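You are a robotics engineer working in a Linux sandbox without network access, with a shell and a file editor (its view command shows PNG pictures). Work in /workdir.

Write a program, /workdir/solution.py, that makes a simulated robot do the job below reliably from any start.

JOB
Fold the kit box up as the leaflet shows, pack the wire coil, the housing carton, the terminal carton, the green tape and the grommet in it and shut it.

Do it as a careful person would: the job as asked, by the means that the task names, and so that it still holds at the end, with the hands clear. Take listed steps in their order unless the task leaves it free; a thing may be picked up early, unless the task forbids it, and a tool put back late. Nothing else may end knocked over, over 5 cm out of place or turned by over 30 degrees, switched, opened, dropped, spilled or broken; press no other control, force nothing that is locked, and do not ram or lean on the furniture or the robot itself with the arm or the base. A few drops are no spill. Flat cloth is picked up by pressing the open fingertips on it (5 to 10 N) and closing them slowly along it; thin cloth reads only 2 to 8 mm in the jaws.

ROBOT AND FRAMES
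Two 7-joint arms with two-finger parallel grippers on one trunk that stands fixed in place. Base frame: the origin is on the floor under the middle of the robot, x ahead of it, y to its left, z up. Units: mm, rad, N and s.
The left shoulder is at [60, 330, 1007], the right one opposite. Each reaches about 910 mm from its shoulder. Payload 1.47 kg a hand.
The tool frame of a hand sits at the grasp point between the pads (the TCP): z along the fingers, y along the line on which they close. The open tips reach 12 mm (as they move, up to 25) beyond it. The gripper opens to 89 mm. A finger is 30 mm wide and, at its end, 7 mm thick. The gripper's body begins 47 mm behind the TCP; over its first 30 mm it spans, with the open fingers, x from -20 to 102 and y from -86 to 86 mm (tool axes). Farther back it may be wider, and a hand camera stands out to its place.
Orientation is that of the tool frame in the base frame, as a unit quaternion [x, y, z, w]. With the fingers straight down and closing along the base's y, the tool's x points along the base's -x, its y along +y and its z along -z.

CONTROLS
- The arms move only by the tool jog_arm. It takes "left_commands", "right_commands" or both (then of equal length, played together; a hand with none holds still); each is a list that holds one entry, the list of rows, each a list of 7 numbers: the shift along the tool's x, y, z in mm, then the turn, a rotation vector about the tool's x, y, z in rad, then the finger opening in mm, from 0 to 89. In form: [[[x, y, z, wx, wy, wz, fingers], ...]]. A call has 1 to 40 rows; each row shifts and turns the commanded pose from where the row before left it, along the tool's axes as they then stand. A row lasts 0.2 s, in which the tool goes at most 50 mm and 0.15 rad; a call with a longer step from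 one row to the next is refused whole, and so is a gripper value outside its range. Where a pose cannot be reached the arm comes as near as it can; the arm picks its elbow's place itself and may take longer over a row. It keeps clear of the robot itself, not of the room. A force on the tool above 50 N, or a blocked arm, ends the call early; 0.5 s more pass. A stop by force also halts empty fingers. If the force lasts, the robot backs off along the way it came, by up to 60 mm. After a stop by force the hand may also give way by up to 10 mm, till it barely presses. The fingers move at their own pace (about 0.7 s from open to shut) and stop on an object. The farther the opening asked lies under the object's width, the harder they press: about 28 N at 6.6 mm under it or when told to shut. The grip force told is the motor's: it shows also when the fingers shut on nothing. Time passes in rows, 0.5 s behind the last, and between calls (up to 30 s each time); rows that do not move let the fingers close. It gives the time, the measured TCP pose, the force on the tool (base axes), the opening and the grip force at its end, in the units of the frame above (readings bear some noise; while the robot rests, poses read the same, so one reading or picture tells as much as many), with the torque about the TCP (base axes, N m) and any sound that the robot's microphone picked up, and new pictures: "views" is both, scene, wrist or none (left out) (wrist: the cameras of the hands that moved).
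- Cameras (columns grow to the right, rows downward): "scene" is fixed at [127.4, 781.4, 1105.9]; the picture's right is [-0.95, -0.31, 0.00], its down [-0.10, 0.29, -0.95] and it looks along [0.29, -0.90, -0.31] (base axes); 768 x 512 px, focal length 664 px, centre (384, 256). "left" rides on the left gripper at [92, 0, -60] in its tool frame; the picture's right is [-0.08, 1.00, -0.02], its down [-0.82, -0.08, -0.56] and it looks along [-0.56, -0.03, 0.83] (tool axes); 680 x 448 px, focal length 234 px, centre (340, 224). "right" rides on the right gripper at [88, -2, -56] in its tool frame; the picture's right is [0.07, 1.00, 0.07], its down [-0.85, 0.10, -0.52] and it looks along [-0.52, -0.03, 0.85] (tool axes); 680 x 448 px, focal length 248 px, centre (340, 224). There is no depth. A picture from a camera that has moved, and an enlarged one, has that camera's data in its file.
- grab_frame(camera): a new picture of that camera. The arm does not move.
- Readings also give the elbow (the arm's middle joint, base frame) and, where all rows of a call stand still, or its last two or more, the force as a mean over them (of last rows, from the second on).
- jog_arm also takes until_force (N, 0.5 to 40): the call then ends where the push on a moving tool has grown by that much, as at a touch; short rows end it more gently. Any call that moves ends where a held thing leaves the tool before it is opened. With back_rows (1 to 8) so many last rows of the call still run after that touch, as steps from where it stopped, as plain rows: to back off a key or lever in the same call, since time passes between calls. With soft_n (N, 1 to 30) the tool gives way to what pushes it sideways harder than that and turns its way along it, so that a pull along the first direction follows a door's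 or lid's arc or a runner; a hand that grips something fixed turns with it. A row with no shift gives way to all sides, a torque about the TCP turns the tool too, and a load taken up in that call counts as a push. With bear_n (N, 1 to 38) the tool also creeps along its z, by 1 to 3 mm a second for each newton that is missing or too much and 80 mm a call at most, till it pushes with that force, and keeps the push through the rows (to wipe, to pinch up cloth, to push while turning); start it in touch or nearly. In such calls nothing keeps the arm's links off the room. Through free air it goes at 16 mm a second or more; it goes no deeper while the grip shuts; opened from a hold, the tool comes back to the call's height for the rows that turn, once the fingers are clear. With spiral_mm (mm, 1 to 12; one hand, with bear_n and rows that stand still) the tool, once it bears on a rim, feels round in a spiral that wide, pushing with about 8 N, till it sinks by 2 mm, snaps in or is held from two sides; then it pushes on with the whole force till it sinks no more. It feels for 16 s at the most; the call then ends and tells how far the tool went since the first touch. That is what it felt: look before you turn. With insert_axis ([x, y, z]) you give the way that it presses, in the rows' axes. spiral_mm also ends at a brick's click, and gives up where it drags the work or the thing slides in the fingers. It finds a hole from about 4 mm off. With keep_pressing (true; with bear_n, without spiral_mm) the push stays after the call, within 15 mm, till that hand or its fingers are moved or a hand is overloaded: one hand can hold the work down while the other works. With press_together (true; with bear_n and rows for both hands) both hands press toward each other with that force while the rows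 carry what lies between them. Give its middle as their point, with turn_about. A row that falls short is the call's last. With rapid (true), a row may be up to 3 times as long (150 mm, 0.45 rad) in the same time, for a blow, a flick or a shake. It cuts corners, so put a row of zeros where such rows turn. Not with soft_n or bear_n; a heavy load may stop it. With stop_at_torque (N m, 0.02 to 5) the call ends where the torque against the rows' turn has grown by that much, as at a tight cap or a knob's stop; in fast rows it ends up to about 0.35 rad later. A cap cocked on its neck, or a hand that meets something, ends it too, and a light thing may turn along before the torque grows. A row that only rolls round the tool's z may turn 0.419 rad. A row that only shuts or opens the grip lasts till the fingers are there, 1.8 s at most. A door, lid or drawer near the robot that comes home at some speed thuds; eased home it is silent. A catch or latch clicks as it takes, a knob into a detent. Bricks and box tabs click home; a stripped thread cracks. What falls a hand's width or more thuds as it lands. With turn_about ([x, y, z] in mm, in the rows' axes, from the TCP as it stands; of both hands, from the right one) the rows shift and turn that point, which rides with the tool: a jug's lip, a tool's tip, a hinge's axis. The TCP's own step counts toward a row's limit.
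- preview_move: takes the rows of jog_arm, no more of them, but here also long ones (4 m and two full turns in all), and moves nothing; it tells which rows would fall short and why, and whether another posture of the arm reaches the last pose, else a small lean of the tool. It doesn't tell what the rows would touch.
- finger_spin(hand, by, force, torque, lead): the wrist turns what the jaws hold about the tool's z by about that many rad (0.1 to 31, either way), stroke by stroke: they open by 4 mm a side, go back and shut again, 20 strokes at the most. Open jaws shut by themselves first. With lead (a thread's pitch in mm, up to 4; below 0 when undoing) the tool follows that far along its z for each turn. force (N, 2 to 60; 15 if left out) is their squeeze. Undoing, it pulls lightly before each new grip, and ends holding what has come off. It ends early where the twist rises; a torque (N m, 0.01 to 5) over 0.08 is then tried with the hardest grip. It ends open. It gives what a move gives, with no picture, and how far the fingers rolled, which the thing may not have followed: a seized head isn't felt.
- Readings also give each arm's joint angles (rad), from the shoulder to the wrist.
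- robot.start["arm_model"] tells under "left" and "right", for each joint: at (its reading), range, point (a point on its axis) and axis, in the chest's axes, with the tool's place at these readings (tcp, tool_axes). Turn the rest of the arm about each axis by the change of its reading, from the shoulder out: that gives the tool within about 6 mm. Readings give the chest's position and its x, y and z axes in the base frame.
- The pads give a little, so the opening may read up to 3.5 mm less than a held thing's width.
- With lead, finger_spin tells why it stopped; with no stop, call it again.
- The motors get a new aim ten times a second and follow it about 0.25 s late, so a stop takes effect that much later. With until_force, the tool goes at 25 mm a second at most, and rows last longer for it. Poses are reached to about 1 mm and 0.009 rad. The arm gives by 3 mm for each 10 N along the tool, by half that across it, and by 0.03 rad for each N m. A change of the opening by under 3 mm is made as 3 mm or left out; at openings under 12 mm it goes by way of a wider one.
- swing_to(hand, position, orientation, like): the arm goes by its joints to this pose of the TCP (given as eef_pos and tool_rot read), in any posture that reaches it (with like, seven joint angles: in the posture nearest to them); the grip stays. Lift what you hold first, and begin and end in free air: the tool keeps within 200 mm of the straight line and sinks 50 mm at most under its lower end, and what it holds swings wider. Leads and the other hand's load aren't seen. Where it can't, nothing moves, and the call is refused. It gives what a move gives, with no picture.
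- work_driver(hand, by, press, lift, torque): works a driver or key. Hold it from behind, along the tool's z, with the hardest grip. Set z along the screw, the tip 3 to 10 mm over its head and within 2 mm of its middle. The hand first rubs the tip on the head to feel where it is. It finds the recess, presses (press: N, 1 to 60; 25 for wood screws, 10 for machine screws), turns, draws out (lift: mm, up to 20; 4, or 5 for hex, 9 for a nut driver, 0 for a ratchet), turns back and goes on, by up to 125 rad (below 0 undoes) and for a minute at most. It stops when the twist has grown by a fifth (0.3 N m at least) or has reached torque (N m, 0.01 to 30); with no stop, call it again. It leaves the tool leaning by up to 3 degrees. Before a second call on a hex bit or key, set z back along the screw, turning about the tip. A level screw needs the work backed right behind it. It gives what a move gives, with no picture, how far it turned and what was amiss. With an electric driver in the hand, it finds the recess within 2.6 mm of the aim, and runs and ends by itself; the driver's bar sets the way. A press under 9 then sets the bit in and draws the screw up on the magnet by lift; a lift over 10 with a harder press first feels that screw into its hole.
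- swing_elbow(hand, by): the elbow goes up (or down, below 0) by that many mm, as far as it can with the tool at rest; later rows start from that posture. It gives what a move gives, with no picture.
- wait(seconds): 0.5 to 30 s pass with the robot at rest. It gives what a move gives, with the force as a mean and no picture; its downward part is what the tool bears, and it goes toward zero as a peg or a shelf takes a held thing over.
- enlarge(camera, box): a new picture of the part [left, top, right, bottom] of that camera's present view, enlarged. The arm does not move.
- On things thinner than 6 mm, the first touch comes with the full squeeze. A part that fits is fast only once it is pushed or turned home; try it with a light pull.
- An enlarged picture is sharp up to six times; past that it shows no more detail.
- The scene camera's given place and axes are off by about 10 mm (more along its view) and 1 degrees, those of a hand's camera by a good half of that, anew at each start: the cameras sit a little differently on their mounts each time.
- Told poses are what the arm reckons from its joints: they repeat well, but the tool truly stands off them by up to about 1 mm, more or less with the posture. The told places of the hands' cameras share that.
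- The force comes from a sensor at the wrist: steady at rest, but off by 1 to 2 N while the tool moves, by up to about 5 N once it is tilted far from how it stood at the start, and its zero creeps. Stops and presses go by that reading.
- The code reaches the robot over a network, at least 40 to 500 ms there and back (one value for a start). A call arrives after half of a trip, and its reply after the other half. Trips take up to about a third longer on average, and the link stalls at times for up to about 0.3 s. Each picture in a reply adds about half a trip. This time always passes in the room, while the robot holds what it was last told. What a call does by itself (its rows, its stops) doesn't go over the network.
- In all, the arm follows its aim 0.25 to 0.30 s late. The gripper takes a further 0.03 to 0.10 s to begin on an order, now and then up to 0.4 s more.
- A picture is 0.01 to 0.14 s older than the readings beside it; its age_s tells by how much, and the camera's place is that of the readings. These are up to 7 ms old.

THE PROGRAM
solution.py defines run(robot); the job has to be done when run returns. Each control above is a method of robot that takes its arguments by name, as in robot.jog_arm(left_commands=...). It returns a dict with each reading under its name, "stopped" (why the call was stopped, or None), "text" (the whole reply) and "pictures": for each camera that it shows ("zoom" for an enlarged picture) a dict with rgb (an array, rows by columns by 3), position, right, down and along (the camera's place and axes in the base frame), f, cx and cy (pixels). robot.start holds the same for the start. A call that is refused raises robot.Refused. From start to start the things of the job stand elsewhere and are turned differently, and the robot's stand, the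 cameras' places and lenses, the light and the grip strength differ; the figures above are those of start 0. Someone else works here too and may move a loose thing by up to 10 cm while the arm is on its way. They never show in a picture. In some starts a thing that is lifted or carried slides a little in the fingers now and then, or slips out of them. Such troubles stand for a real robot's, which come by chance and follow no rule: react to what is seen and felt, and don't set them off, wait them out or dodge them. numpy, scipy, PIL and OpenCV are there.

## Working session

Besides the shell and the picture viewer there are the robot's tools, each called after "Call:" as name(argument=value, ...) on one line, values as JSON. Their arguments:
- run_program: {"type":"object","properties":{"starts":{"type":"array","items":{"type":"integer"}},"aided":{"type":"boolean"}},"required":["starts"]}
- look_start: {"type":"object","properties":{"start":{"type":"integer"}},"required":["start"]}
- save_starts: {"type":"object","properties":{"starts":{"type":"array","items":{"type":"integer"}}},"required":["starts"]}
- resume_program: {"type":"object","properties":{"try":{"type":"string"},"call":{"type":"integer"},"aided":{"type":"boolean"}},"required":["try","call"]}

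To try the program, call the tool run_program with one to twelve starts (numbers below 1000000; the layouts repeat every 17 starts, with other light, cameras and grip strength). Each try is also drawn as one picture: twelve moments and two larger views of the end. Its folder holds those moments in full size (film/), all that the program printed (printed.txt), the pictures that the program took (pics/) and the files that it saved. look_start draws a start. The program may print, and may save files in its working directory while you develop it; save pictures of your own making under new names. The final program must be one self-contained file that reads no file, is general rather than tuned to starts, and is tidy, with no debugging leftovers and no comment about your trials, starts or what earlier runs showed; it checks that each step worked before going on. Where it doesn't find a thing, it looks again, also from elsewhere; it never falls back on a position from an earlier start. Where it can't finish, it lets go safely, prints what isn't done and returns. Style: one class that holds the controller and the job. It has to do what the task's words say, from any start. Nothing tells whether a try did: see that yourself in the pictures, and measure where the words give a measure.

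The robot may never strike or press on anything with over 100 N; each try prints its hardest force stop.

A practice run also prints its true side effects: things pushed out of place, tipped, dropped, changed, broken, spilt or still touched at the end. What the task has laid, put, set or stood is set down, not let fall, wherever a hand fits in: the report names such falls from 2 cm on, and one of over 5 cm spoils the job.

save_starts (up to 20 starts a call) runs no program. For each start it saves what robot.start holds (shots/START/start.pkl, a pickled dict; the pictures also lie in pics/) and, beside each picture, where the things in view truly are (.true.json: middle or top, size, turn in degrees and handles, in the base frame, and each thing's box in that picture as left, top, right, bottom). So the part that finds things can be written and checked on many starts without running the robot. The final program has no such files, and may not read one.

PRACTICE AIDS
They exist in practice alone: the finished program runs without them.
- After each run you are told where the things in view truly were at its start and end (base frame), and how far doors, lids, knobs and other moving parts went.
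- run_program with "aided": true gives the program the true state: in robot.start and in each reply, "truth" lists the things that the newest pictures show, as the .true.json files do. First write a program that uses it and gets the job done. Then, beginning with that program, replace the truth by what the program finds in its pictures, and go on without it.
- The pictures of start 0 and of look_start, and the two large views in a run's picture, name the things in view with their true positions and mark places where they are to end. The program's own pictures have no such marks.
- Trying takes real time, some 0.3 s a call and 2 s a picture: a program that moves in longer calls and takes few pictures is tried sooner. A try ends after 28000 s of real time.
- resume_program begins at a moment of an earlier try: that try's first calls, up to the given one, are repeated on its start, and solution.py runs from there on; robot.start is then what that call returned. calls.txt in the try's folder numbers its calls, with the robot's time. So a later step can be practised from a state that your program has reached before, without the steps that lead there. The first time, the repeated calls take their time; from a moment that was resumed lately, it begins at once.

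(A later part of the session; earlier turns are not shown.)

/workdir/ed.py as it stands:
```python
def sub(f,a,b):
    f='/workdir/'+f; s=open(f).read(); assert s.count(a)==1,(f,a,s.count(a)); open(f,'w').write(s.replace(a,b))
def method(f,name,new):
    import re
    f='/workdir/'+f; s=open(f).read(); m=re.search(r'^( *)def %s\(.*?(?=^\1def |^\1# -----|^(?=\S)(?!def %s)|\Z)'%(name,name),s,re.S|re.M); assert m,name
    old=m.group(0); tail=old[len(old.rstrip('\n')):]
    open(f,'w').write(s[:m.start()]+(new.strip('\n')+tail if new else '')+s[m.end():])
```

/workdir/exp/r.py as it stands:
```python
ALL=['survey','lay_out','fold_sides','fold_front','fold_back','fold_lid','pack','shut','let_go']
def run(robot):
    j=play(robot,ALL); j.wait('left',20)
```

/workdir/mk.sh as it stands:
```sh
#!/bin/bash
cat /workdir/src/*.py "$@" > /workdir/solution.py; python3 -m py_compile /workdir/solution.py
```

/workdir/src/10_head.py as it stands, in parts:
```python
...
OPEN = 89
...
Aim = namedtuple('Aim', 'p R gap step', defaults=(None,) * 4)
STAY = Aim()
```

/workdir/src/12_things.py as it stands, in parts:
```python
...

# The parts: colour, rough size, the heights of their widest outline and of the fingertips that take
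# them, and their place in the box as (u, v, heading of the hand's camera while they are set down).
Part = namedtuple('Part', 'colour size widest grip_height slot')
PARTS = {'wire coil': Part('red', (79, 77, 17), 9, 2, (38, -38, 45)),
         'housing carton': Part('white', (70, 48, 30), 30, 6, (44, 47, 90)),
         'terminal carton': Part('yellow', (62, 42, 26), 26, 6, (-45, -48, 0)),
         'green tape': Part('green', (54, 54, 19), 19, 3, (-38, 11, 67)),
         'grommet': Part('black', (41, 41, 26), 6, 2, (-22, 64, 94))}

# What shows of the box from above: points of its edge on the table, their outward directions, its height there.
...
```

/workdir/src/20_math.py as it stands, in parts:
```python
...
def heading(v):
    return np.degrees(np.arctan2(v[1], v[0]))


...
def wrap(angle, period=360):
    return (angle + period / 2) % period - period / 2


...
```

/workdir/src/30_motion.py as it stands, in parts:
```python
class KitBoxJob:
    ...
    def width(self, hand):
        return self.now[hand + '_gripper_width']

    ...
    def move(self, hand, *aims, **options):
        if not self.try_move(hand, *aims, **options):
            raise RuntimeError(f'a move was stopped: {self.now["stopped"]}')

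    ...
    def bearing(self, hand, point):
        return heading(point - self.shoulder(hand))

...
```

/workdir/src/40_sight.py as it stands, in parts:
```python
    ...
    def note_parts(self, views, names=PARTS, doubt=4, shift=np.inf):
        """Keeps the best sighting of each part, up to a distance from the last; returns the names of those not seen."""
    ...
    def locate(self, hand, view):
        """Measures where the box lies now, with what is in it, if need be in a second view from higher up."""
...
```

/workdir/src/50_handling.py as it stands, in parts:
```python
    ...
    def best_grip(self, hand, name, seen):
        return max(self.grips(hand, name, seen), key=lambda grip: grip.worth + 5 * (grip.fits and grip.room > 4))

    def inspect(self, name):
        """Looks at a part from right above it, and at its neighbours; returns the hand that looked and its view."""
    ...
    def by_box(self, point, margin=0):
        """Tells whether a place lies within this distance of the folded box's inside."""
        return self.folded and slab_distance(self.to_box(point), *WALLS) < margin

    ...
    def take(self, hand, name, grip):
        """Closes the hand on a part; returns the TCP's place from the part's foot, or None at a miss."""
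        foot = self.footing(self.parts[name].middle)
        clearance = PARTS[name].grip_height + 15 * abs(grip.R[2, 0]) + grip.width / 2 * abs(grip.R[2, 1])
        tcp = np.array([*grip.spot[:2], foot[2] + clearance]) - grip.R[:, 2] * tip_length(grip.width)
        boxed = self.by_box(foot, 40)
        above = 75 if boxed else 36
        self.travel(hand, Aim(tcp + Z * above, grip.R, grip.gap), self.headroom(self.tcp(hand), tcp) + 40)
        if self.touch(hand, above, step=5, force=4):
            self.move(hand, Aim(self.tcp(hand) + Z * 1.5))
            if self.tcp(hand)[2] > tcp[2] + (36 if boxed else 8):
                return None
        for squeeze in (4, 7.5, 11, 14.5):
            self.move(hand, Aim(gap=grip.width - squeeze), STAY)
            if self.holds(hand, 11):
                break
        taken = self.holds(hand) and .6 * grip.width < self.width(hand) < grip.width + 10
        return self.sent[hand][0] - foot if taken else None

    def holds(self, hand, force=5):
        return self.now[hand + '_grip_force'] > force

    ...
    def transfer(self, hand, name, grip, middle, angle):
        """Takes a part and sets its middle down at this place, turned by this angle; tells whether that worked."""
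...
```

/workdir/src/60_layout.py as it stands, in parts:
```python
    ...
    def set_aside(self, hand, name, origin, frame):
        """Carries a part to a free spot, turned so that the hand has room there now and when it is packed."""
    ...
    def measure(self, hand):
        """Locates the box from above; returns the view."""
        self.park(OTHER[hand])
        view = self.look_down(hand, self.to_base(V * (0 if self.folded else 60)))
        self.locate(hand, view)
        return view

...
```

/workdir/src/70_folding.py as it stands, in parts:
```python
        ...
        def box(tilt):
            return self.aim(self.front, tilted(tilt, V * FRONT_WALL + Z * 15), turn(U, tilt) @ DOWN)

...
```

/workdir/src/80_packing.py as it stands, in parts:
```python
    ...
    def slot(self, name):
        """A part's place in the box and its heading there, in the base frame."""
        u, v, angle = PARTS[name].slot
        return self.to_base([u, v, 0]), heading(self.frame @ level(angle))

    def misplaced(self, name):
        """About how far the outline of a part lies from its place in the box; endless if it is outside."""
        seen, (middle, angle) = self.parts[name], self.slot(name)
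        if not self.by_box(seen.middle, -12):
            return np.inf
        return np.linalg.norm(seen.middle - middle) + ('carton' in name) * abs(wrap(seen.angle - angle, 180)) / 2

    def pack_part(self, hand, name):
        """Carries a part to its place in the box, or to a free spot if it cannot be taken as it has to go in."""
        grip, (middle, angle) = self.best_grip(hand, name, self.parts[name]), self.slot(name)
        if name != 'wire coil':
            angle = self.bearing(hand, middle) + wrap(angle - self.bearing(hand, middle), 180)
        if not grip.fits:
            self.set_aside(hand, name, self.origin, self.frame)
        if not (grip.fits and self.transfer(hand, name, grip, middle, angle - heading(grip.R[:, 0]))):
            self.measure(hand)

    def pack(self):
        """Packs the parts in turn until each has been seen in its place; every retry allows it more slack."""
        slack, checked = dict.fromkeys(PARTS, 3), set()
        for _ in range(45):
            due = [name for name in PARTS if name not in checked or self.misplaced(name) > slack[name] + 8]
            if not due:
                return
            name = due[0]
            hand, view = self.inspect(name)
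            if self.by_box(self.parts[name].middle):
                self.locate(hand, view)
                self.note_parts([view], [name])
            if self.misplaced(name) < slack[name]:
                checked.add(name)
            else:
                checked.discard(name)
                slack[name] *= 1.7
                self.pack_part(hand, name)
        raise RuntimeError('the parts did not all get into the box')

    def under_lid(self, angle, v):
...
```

Call:
resume_program(try="075_start1000", call=32, aided=true)

```text
start 1000: the program ran to its end; ended at 243 s after 98 calls; force stops 0; side effects: none; picture: runs/077_start1000/film.png
truly, at the start (base frame, mm): kit box middle [519.0, -129.0, 737.0], turned 11.0 degrees; wire coil middle [743.0, -302.0, 744.0]; kit box inside top [518.0, -128.0, 739.0], turned 11.0 degrees; housing carton middle [486.0, 390.0, 751.0], turned -69.0 degrees; terminal carton middle [545.0, -482.0, 749.0], turned -146.0 degrees; green tape middle [391.0, -397.0, 746.0], turned 91.0 degrees; grommet middle [602.0, 238.0, 749.0], turned 69.0 degrees; kit box lid middle [472.0, 105.0, 737.0], turned to 0.0 degrees (shut 90.0, open 0.0); kit box right lid wing middle [576.0, 130.0, 737.0], turned to 0.0 degrees (shut 90.0, open 0.0); kit box back wall middle [495.0, -9.0, 737.0], turned to -0.0 degrees (shut 90.0, open 0.0); kit box lid flap middle [450.0, 216.0, 737.0], turned to 0.0 degrees (shut 90.0, open 0.0); kit box left lid wing middle [366.0, 88.0, 737.0], turned to 0.0 degrees (shut 90.0, open 0.0); kit box right back ear middle [610.0, 13.0, 737.0], turned to 0.0 degrees (shut 90.0, open 0.0); kit box left back ear middle [380.0, -33.0, 737.0], turned to 0.0 degrees (shut 90.0, open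 0.0); kit box left front ear middle [428.0, -272.0, 737.0], turned to -0.0 degrees (shut 90.0, open 0.0); kit box left side middle [404.0, -152.0, 737.0], turned to 0.0 degrees (shut 90.0, open 0.0)
truly, at the end (base frame, mm): kit box middle [519.0, -129.0, 737.0], turned 11.0 degrees; wire coil middle [743.0, -302.0, 744.0]; kit box inside top [519.0, -128.0, 739.0], turned 11.0 degrees; housing carton middle [486.0, 390.0, 751.0], turned -69.0 degrees; terminal carton middle [545.0, -482.0, 749.0], turned -146.0 degrees; green tape middle [391.0, -397.0, 746.0], turned 91.0 degrees; grommet middle [603.0, 243.0, 749.0], turned 69.0 degrees; kit box right lid wing middle [577.0, 130.0, 737.0], turned to 0.0 degrees (shut 90.0, open 0.0); kit box lid flap middle [450.0, 216.0, 737.0], turned to 0.0 degrees (shut 90.0, open 0.0); kit box lid middle [472.0, 105.0, 737.0], turned to -0.0 degrees (shut 90.0, open 0.0); kit box right back ear middle [610.0, 13.0, 737.0], turned to 0.0 degrees (shut 90.0, open 0.0); kit box back wall middle [495.0, -9.0, 737.0], turned to 0.0 degrees (shut 90.0, open 0.0); kit box left lid wing middle [366.0, 88.0, 737.0], turned to 0.0 degrees (shut 90.0, open 0.0); spray bottle middle [870.0, 409.0, 870.0], turned 138.0 degrees; kit box inner wall middle [554.0, -305.0, 737.0], turned to -0.0 degrees (shut 90.0, open 0.0); kit box left front ear middle [428.0, -272.0, 737.0], turned to 0.0 degrees (shut 90.0, open 0.0)
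truly, parts that move: kit box lid turns from 90 (shut) to 0 (open) degrees: 0 at the start, 0 to 0 on the way, -0 at the end; kit box right lid wing turns from 90 (shut) to 0 (open) degrees: 0 at the start, 0 to 0 on the way, 0 at the end; kit box back wall turns from 90 (shut) to 0 (open) degrees: -0 at the start, -0 to -0 on the way, 0 at the end; kit box lid flap turns from 90 (shut) to 0 (open) degrees: 0 at the start, 0 to 0 on the way, 0 at the end; kit box left lid wing turns from 90 (shut) to 0 (open) degrees: 0 at the start, 0 to 0 on the way, 0 at the end; kit box right back ear turns from 90 (shut) to 0 (open) degrees: 0 at the start, 0 to 0 on the way, 0 at the end; kit box left back ear turns from 90 (shut) to 0 (open) degrees: 0 at the start, 0 to 0 on the way, 0 at the end; kit box left front ear turns from 90 (shut) to 0 (open) degrees: -0 at the start, -0 to -0 on the way, 0 at the end
2 None [ 1.5 37.4 22.2  0.4 37.4 22.  37.4 21.1 37.4 21.8] foot 13.0 0
2 0 [ 1.5 36.6 28.3  0.8 36.6 28.  36.6 28.  36.6 27.8] foot 14.0 0
7 0 [ 7.5 36.6 27.6  0.3 36.6 27.  36.6 27.8 36.6 27. ] foot 13.0 0
10 0 [10.7 31.1 28.2  2.8 31.1 27.2 31.1 27.4 31.1 27.6] foot 12.0 0
13 0 [12.3 29.6 27.6  0.4 29.6 27.6 29.6 27.7 29.6 27.6] foot 14.0 0
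16 0 [15.6 25.5 28.2  1.8 25.5 27.8 25.5 28.  25.5 28.2] foot 13.0 0
20 0 [18.9 21.8 27.4  0.3 21.8 28.3 21.8 27.9 21.8 27.9] foot 14.0 0
gtest:130 elbow -325@0
```

```bash
cd /workdir && grep -n "holds(" src/*.py | cut -c1-160 && cat > /tmp/e.py <<'E'
from ed import *
f='src/12_things.py'
sub(f,'''# The parts: colour, rough size, the heights of their widest outline and of the fingertips that take
# them, and their place in the box as (u, v, heading of the hand's camera while they are set down).
Part = namedtuple('Part', 'colour size widest grip_height slot')
PARTS = {'wire coil': Part('red', (79, 77, 17), 9, 2, (38, -38, 45)),
         'housing carton': Part('white', (70, 48, 30), 30, 6, (44, 47, 90)),
         'terminal carton': Part('yellow', (62, 42, 26), 26, 6, (-45, -48, 0)),
         'green tape': Part('green', (54, 54, 19), 19, 3, (-38, 11, 67)),
         'grommet': Part('black', (41, 41, 26), 6, 2, (-22, 64, 94))}
''','''# How far the fingers close beyond a part's width: by steps until it is held, or fully if it is sturdy and tapers.
GENTLE, FIRM = (4, 7.5, 11, 14.5), (OPEN,)
# The parts: colour, rough size, the heights of their widest outline and of the fingertips that take them,
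# the squeeze, and their place in the box as (u, v, heading of the hand's camera while they are set down).
Part = namedtuple('Part', 'colour size widest grip_height squeezes slot')
PARTS = {'wire coil': Part('red', (79, 77, 17), 9, 2, FIRM, (38, -38, 45)),
         'housing carton': Part('white', (70, 48, 30), 30, 6, GENTLE, (44, 47, 90)),
         'terminal carton': Part('yellow', (62, 42, 26), 26, 6, GENTLE, (-45, -48, 0)),
         'green tape': Part('green', (54, 54, 19), 19, 3, GENTLE, (-38, 11, 67)),
         'grommet': Part('black', (41, 41, 26), 6, 2, FIRM, (-22, 64, 94))}
''')
f='src/50_handling.py'
sub(f,'''        for squeeze in (4, 7.5, 11, 14.5):
            self.move(hand, Aim(gap=grip.width - squeeze), STAY)''','''        for squeeze in PARTS[name].squeezes:
            self.move(hand, Aim(gap=max(0, grip.width - squeeze)), STAY)''')
sub(f,'''        return self.now[hand + '_grip_force'] > force''','''        return self.now[hand + '_grip_force'] > force and self.width(hand) > 4''')
f='src/80_packing.py'
method(f,'pack_part','''    def pack_part(self, hand, name):
        """Carries a part to its place in the box, or to a free spot if it cannot be taken as it has to go in.

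        Tells whether it was set down in the box.
        """
        grip, (middle, angle) = self.best_grip(hand, name, self.parts[name]), self.slot(name)
        if name != 'wire coil':
            angle = self.bearing(hand, middle) + wrap(angle - self.bearing(hand, middle), 180)
        if not grip.fits:
            self.set_aside(hand, name, self.origin, self.frame)
        elif self.transfer(hand, name, grip, middle, angle - heading(grip.R[:, 0])):
            return True
        self.measure(hand)
        return False
''')
method(f,'pack','''    def pack(self):
        """Packs the parts in turn until each has been set down and seen in its place; retries allow more slack."""
        slack, laid, checked = dict.fromkeys(PARTS, 3), dict.fromkeys(PARTS, False), set()
        for _ in range(45):
            due = [name for name in PARTS if name not in checked or self.misplaced(name) > slack[name] + 8]
            if not due:
                return
            name = due[0]
            hand, view = self.inspect(name)
            if self.by_box(self.parts[name].middle):
                self.locate(hand, view)
                self.note_parts([view], [name])
            if self.misplaced(name) < slack[name] - (0 if laid[name] else 8):
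                checked.add(name)
            else:
                checked.discard(name)
                slack[name] *= 1.7
                laid[name] = self.pack_part(hand, name)
        raise RuntimeError('the parts did not all get into the box')
''')
E
PYTHONPATH=/workdir python3 /tmp/e.py; cat src/70_folding.py
```

```text
src/50_handling.py:93:            if self.holds(hand, 11):
src/50_handling.py:95:        taken = self.holds(hand) and .6 * grip.width < self.width(hand) < grip.width + 10
src/50_handling.py:98:    def holds(self, hand, force=5):
src/50_handling.py:109:            if not self.holds(hand):
src/50_handling.py:114:                return self.holds(hand)
src/50_handling.py:125:        elif held is not None and self.holds(hand):
src/80_packing.py:105:                if self.holds(hand) and self.width(hand) > 13:

    # ------------------------------------------------------------------ folding

    def press(self, hand, force, aim=STAY):
        """Bears on what lies under the fingertips with this box frame force, on the way to a waypoint and after it."""
        force = self.frame @ force
        axis = self.press_axis[hand] = unit(self.give(hand) @ force)
        self.try_move(hand, aim, *[STAY] * 6, swing=.06, bear_n=float(force @ axis), keep_pressing=True,
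                      insert_axis=[*map(float, axis @ self.sent[hand][1])])

    def release(self, hand):
        """Ends a press."""
        if hand in self.press_axis:
            self.sync(hand)
            away = Aim(self.tcp(hand) - self.press_axis.pop(hand) * 45, gap=self.gap[hand] + 4)
            self.try_move(hand, away, step=10)
            self.sync(hand)

    def pin(self, hand, u, v, sideways=0):
        """Holds the box down by its floor, with the hand leaning to its own side."""
        side = self.side(hand)
        self.travel(hand, self.aim(hand, U * u + side * v + Z * 17, upright(-side, side, 40), 50), 90)
        self.press(hand, U * sideways - Z * 30)

    def edge_pose(self, hand, edge, place, load=(0, 0, 0), finger=-1, share=1, yaw=-3.5, roll=5.5, step=None):
        """The waypoint that sets the narrow face of one of the two fingers against an edge of the card.

        The place is counted outward and upward from the edge as it lies flat. As the share goes
        to zero, the hand shuts and stands up straight.
        """
        local = np.column_stack([edge.out, edge.along, Z])
        tilt = local @ turn(Z, yaw * share) @ turn(X, roll * share) @ turn(Y, -1) @ local.T
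        to_finger = edge.along * 29 * finger * share
        tip = edge.point + edge.out * place[0] + Z * place[1] + to_finger + tilt @ (edge.out * 15.5 - to_finger)
        return self.aim(hand, tip, tilt @ upright(edge.camera), 50 * share * (share > .25), step, load)

    def catch_edge(self, hand, edge, push):
        """Pushes one finger's sharp corner against an edge, to lift it and hand it on to the other finger's face.

        Returns the edge where it was felt, and the waypoints of that lift.
        """
        def low(place, load=(0, 0, 0), step=None):
            return self.edge_pose(hand, edge, place, load, 1, 1, 3.5, -1, step)

        self.move(hand, low((-20, CARD + 5)))
        if self.touch(hand, 11):
            edge = edge._replace(point=edge.point + Z * np.clip(self.tip(hand)[2] - CARD - .8, -2, 1.5))
        lead = [low((-20, CARD + 5)), low((5, CARD + 5)), STAY, low((5, 0), Z * 2), low((0, 0), Z * 2 + edge.out)]
        depth = 0
        for _ in range(4):
            self.move(hand, *lead, low((depth, 0), edge.out * (push + 1.5) + Z * 3, 4))
            force, lead = self.force(hand) @ self.frame, []
            felt = force @ edge.out - .4 * max(0, force[2])
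            depth -= np.clip((push - felt) * .7, -3, 5)
            if felt > push - 4:
                edge = edge._replace(point=edge.point + edge.out * depth)
                break
        walk = ((0, 3), 1, 3.5, 1), ((-.3, 6.5), 1, 3.5, 5.5), ((-.3, 6.5), 1, 0, 5.5), ((-.3, 1), -1, -3.5, 5.5)
        return edge, [self.edge_pose(hand, edge, place, edge.out * push - Z, finger, 1, yaw, roll)
                      for place, finger, yaw, roll in walk]

    def fold_side(self, sign):
        """Folds a side wall so far inward that it springs back to upright; tells whether it was felt to the end."""
        out, length = U * sign, SIDE_EDGE - SIDE_CREASE
        outside = self.to_base(out * 165)
        hand = self.front if self.reach(self.front, outside) < REACH - 10 else self.nearer(outside)
        self.measure(hand)
        edge = Edge(out * SIDE_EDGE - self.side(hand) * 28, out, -self.side(hand), U)
        self.travel(hand, self.aim(hand, edge.point + Z * 25, gap=50), 70)
        self.pin(OTHER[hand], -35 * sign, 45, 5 * sign)
        edge, aims = self.catch_edge(hand, edge, 12)

        def against(angle, load, clear=0):
            radial, normal = out * cos(angle) + Z * sin(angle), out * sin(angle) - Z * cos(angle)
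            point = radial * length - Z * 10 if angle < 90 else radial * (length - 10) + Z * CARD / 2
            point = point + normal * (CARD / 2 + clear)
            apart = edge._replace(point=edge.point - edge.along * np.interp(angle, [60, 115], [0, 55]))
            share = np.interp(angle, [52, 85], [1, 0])
            return self.edge_pose(hand, apart, (point @ out - length, point[2]), normal * load, share=share)

        for angle in np.arange(14, 53, 7.5):
            place = length * (cos(angle) - 1), length * sin(angle) - np.interp(angle, [17, 52], [5.5, 9])
            load = out * np.interp(angle, [17, 52], [12, 3]) - Z * np.interp(angle, [17, 35], [2, 1])
            aims.append(self.edge_pose(hand, edge, place, load))
        self.move(hand, *aims, *(against(angle, 4) for angle in range(60, 141, 8)))
        if self.wait(hand) @ out < 1.5:
            return False
        for load in range(12, 26, 2):
            self.move(hand, against(150, load), STAY, STAY, STAY)
            corner = self.tip(hand) - edge.point - out * (15.5 - length) - Z * CARD / 2
            if heading([corner @ out, corner[2]]) > 140:
                break
        self.move(hand, against(150, 9))
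        self.wait(hand, 8)
        self.move(hand, *(against(angle, 0, 5) for angle in (139, 127, 115, 102, 90)), against(90, 0, 20))
        points, outward, height = self.outline
        flat = (points[:, 0] * sign < 88) | (abs(points[:, 1]) > 153)
        self.outline = Outline(points[flat], outward[flat], height)
        return True

    def fold_ear(self, hand, sign):
        """Swings an ear inward so far that it springs back to square; tells whether it was felt."""
        side, aims = self.side(hand), []
        hinge = U * sign * SIDE_CREASE + side * EAR_CREASE + Z * 21.5
        for angle in np.linspace(-65, 155, 16):
            along, behind = side * cos(angle) - U * sign * sin(angle), side * sin(angle) + U * sign * cos(angle)
            finger = max(abs(behind) @ [15, 6.5, 0], abs(behind) @ [8, 13, 0])
            aims.append(self.aim(hand, hinge + along * 44 + behind * (finger + CARD / 2)))
        self.travel(hand, aims[0], 70)
        self.move(hand, *aims)
        spring = self.wait(hand, 2)
        self.move(hand, *aims[:-8:-1], Aim(aims[-7].p + Z * 60))
        return (spring - self.wait(hand, 1)) @ behind > .25

    def straddle(self, v, z, gap, lean, step=5):
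        """The waypoint of the front hand astride the front wall, with its inner fingertip at this place."""
        middle = V * v + Z * z - (V * cos(lean) + Z * sin(lean)) * gap / 2
        return self.aim(self.front, middle, upright(U, -V, lean), gap, step)

    def raise_front(self):
        """Lifts the front panel by its edge until the inner wall hangs over the ears; tells whether it is felt."""
        hand = self.front
        edge = Edge(V * FRONT_EDGE, -V, U, -V)
        self.travel(hand, self.aim(hand, edge.point + Z * 25, upright(-V), 50), 90)
        edge, aims = self.catch_edge(hand, edge, 8)
        for inward, z, push in ((1.3, 9.5, 6), (5.3, 23, 4.5), (12.4, 36, 3.5), (24.3, 49, 3), (40.6, 60, 3)):
            aims += [self.edge_pose(hand, edge, (-inward, z), -V * push, step=8), STAY]
        for inward, z, share in ((59.4, 70, .5), (79.5, 82, 0), (103, 85.5, 0), (126, 82.5, 0), (140, 74.5, 0),
                                 (144.5, 66, 0)):
            load = Z * 2 * (1 - share) - V * (1 + share)
            aims.append(self.edge_pose(hand, edge, (-inward, z), load, share=share, step=8))
        self.move(hand, *aims)
        if self.wait(hand)[2] < 1.5:
            return False
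        self.move(hand, *(self.straddle(-63, 64, gap, 0, None) for gap in range(0, 61, 12)), STAY)
        return True

    def roll_inner_wall(self):
        """Closes the inner wall on the front wall and presses its tabs home; tells whether the wall stands."""
        hand = self.front
        for pose in ((-60, 64, 60, 20), (-56, 60, 58, 20), (-55, 52, 54, 20), (-55, 44, 52, 20), (-58, 35, 48, 20),
                     (-62, 27, 42, 16), (-68, 20, 33, 12), (-63, 8, 36, 0)):
            self.move(hand, self.straddle(*pose), STAY)
            if np.linalg.norm(self.force(hand)) > 22:
                break
        else:
            self.move(hand, *(self.straddle(gap - 98, 7, gap, 0) for gap in (28, 22, 16, 8, 0)), STAY, STAY)
        if self.width(hand) < 12:
            self.move(hand, self.straddle(-80, 14, 30, 0), STAY, self.aim(hand, [0, FRONT_WALL, 64], gap=30),
                      self.aim(hand, [0, FRONT_WALL + 3, 62]), STAY, STAY)
            self.press(hand, -Z * 27)
            stands = abs(self.tip(hand)[2] - RIM - 1) < 4
            self.release(hand)
            if stands:
                return True
        self.move(hand, self.straddle(-62, 100, 85, 20, 15), self.straddle(-62, 68, 85, 20))
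        return False

    def pinch_front(self):
        """Takes the box by its front wall; tells whether the wall is in the fingers."""
        hand, wall = self.front, V * FRONT_WALL + Z * 15
        self.measure(hand)
        self.travel(hand, self.aim(hand, wall + Z * 47, gap=36), 75)
        self.move(hand, STAY, self.aim(hand, wall, gap=36), self.aim(hand, wall), STAY, STAY)
        return 6 < self.width(hand) < 13

    def on_flap(self, lid, flap=0, gap=0, back=0, tilt=0):
        """The waypoint of the rear hand on the flap, at these angles of the lid, the flap and the whole box."""
        along = turn(U, tilt + lid + flap) @ V
        tip = tilted(tilt, lid_point(lid, 0, FLAP_CREASE)) + along * (16 + back)
        return self.aim(self.rear, tip, axes(-along, U), gap)

    def raise_back(self):
        """Tilts the box to take its flap and swings the lid up taut to fold the back wall; tells whether it held."""
        hand = self.rear

        def box(tilt):
            return self.aim(self.front, tilted(tilt, V * FRONT_WALL + Z * 15), turn(U, tilt) @ DOWN)

        if not 6 < self.width(self.front) < 13:
            insist('the front wall was not in the fingers', self.pinch_front)
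        self.travel(hand, self.on_flap(-5, 0, 80, 75, 22), 190)
        self.move(self.front, *map(box, range(2, 23, 2)))
        if not any(self.pinch_card(hand, self.on_flap(sag, 0, 80, 60, 22), STAY, self.on_flap(sag, 0, 80, 0, 22),
                                   self.on_flap(sag, tilt=22)) for sag in (-5, -12, 0)):
            self.move(self.front, *map(box, range(20, -1, -2)))
            return False
        tilts = range(22, -1, -2)
        self.move_both({self.front: [box(tilt) for tilt in tilts],
                        hand: [self.on_flap(28 - 1.5 * tilt, back=3, tilt=tilt) for tilt in tilts]})
        self.move(hand, *(self.on_flap(lid, back=3) for lid in range(35, 96, 6)))
        self.wait(hand, 8)
        held = self.width(hand) > 1.2
        self.move(hand, *map(self.on_flap, range(89, 34, -6)),
                  self.on_flap(35, 0, 60), STAY, self.on_flap(35, 0, 60, 70))
        return held

    def pinch_card(self, hand, *aims):
        """Goes through waypoints that end in a pinch; backs out again unless the fingers hold card."""
        self.move(hand, *aims, STAY, STAY)
        if 1.2 < self.width(hand) < 6:
            return True
        self.move(hand, *aims[-2::-1])
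        return False

    def fold_wing(self, sign, lid):
        """Twists a wing of the lid, which rests at this angle, so far that it springs back to square."""
        hand, frame = self.rear, turn(U, lid)

        def pinch(angle, gap=0, back=0, slant=None):
            slant = slant or np.interp(angle, [15, 130], [8, 42])
            across = frame @ (U * sign * cos(angle) + Z * sin(angle))
            away = frame @ V * cos(slant) + across * sin(slant)
            tip = lid_point(lid, sign * WING_CREASE, 301) + across * 29 + away * back
            return self.aim(hand, tip, axes(-away, -across), gap)

        self.move(hand, Aim(self.to_base([0, 400, 240])))
        if not self.pinch_card(hand, pinch(0, 80, 70), STAY, pinch(0, 80), pinch(0)):
            return False
        self.move(hand, *map(pinch, np.linspace(7.5, 150, 20)))
        self.wait(hand, 10)
        held = self.width(hand) > 1.2
        self.move(hand, *(pinch(angle, slant=42) for angle in np.linspace(140, 95, 6)),
                  pinch(95, 24, 0, 42), STAY, pinch(95, 24, 90, 42))
        return held

    def fold_flap(self, lid):
        """Tilts the flap of the lid, which rests at this angle, so far that it springs back to just under square."""
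        hand, pinch = self.rear, self.on_flap
        self.move(hand, Aim(self.to_base([0, 420, 240])))
        if not self.pinch_card(hand, pinch(lid, 0, 80, 60), STAY, pinch(lid, 0, 80), pinch(lid)):
            return False
        self.move(hand, *(pinch(lid + (3 - lid) * t, 132 * t) for t in np.linspace(0, 1, 14)))
        self.wait(hand, 8)
        held = self.width(hand) > 1.2
        self.move(hand, *(pinch(3 + 17 * t, 132 - 53 * t) for t in np.linspace(0, 1, 7)),
                  pinch(20, 79, 24), STAY, pinch(20, 79, 24, 70))
        return held

    def fold_sides(self):
        for sign in (-1, 1):
            insist('a side wall did not come up', self.fold_side, sign)

    def fold_front(self):
        self.measure(self.front)
        self.travel(self.front, self.aim(self.front, [60, -140, 90]), 90)
        self.pin(self.rear, 0, 50)
        for sign in (1, -1):
            insist('a front ear was not felt', self.fold_ear, self.front, sign)
        insist('the front wall did not come up', self.raise_front)
        insist('the inner wall did not lock', self.roll_inner_wall)
        self.outline, self.folded = TRAY, True

    def fold_back(self):
        insist('the front wall was not in the fingers', self.pinch_front)
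        for sign in (1, -1):
            insist('a back ear was not felt', self.fold_ear, self.rear, sign)
        insist('the back wall did not come up', self.raise_back)

    def fold_lid(self):
        rests = 33, 21, 45
        for sign in (-1, 1):
            if not any(self.fold_wing(sign, lid) for lid in rests):
                raise RuntimeError('a wing was not in the fingers')
        if not any(map(self.fold_flap, rests)):
            raise RuntimeError('the flap was not in the fingers')
        self.move(self.front, Aim(gap=30), STAY, STAY)
        self.measure(self.front)
```

```bash
cd /workdir
./mk.sh exp/h.py exp/r.py
```

```text
(no output)
```

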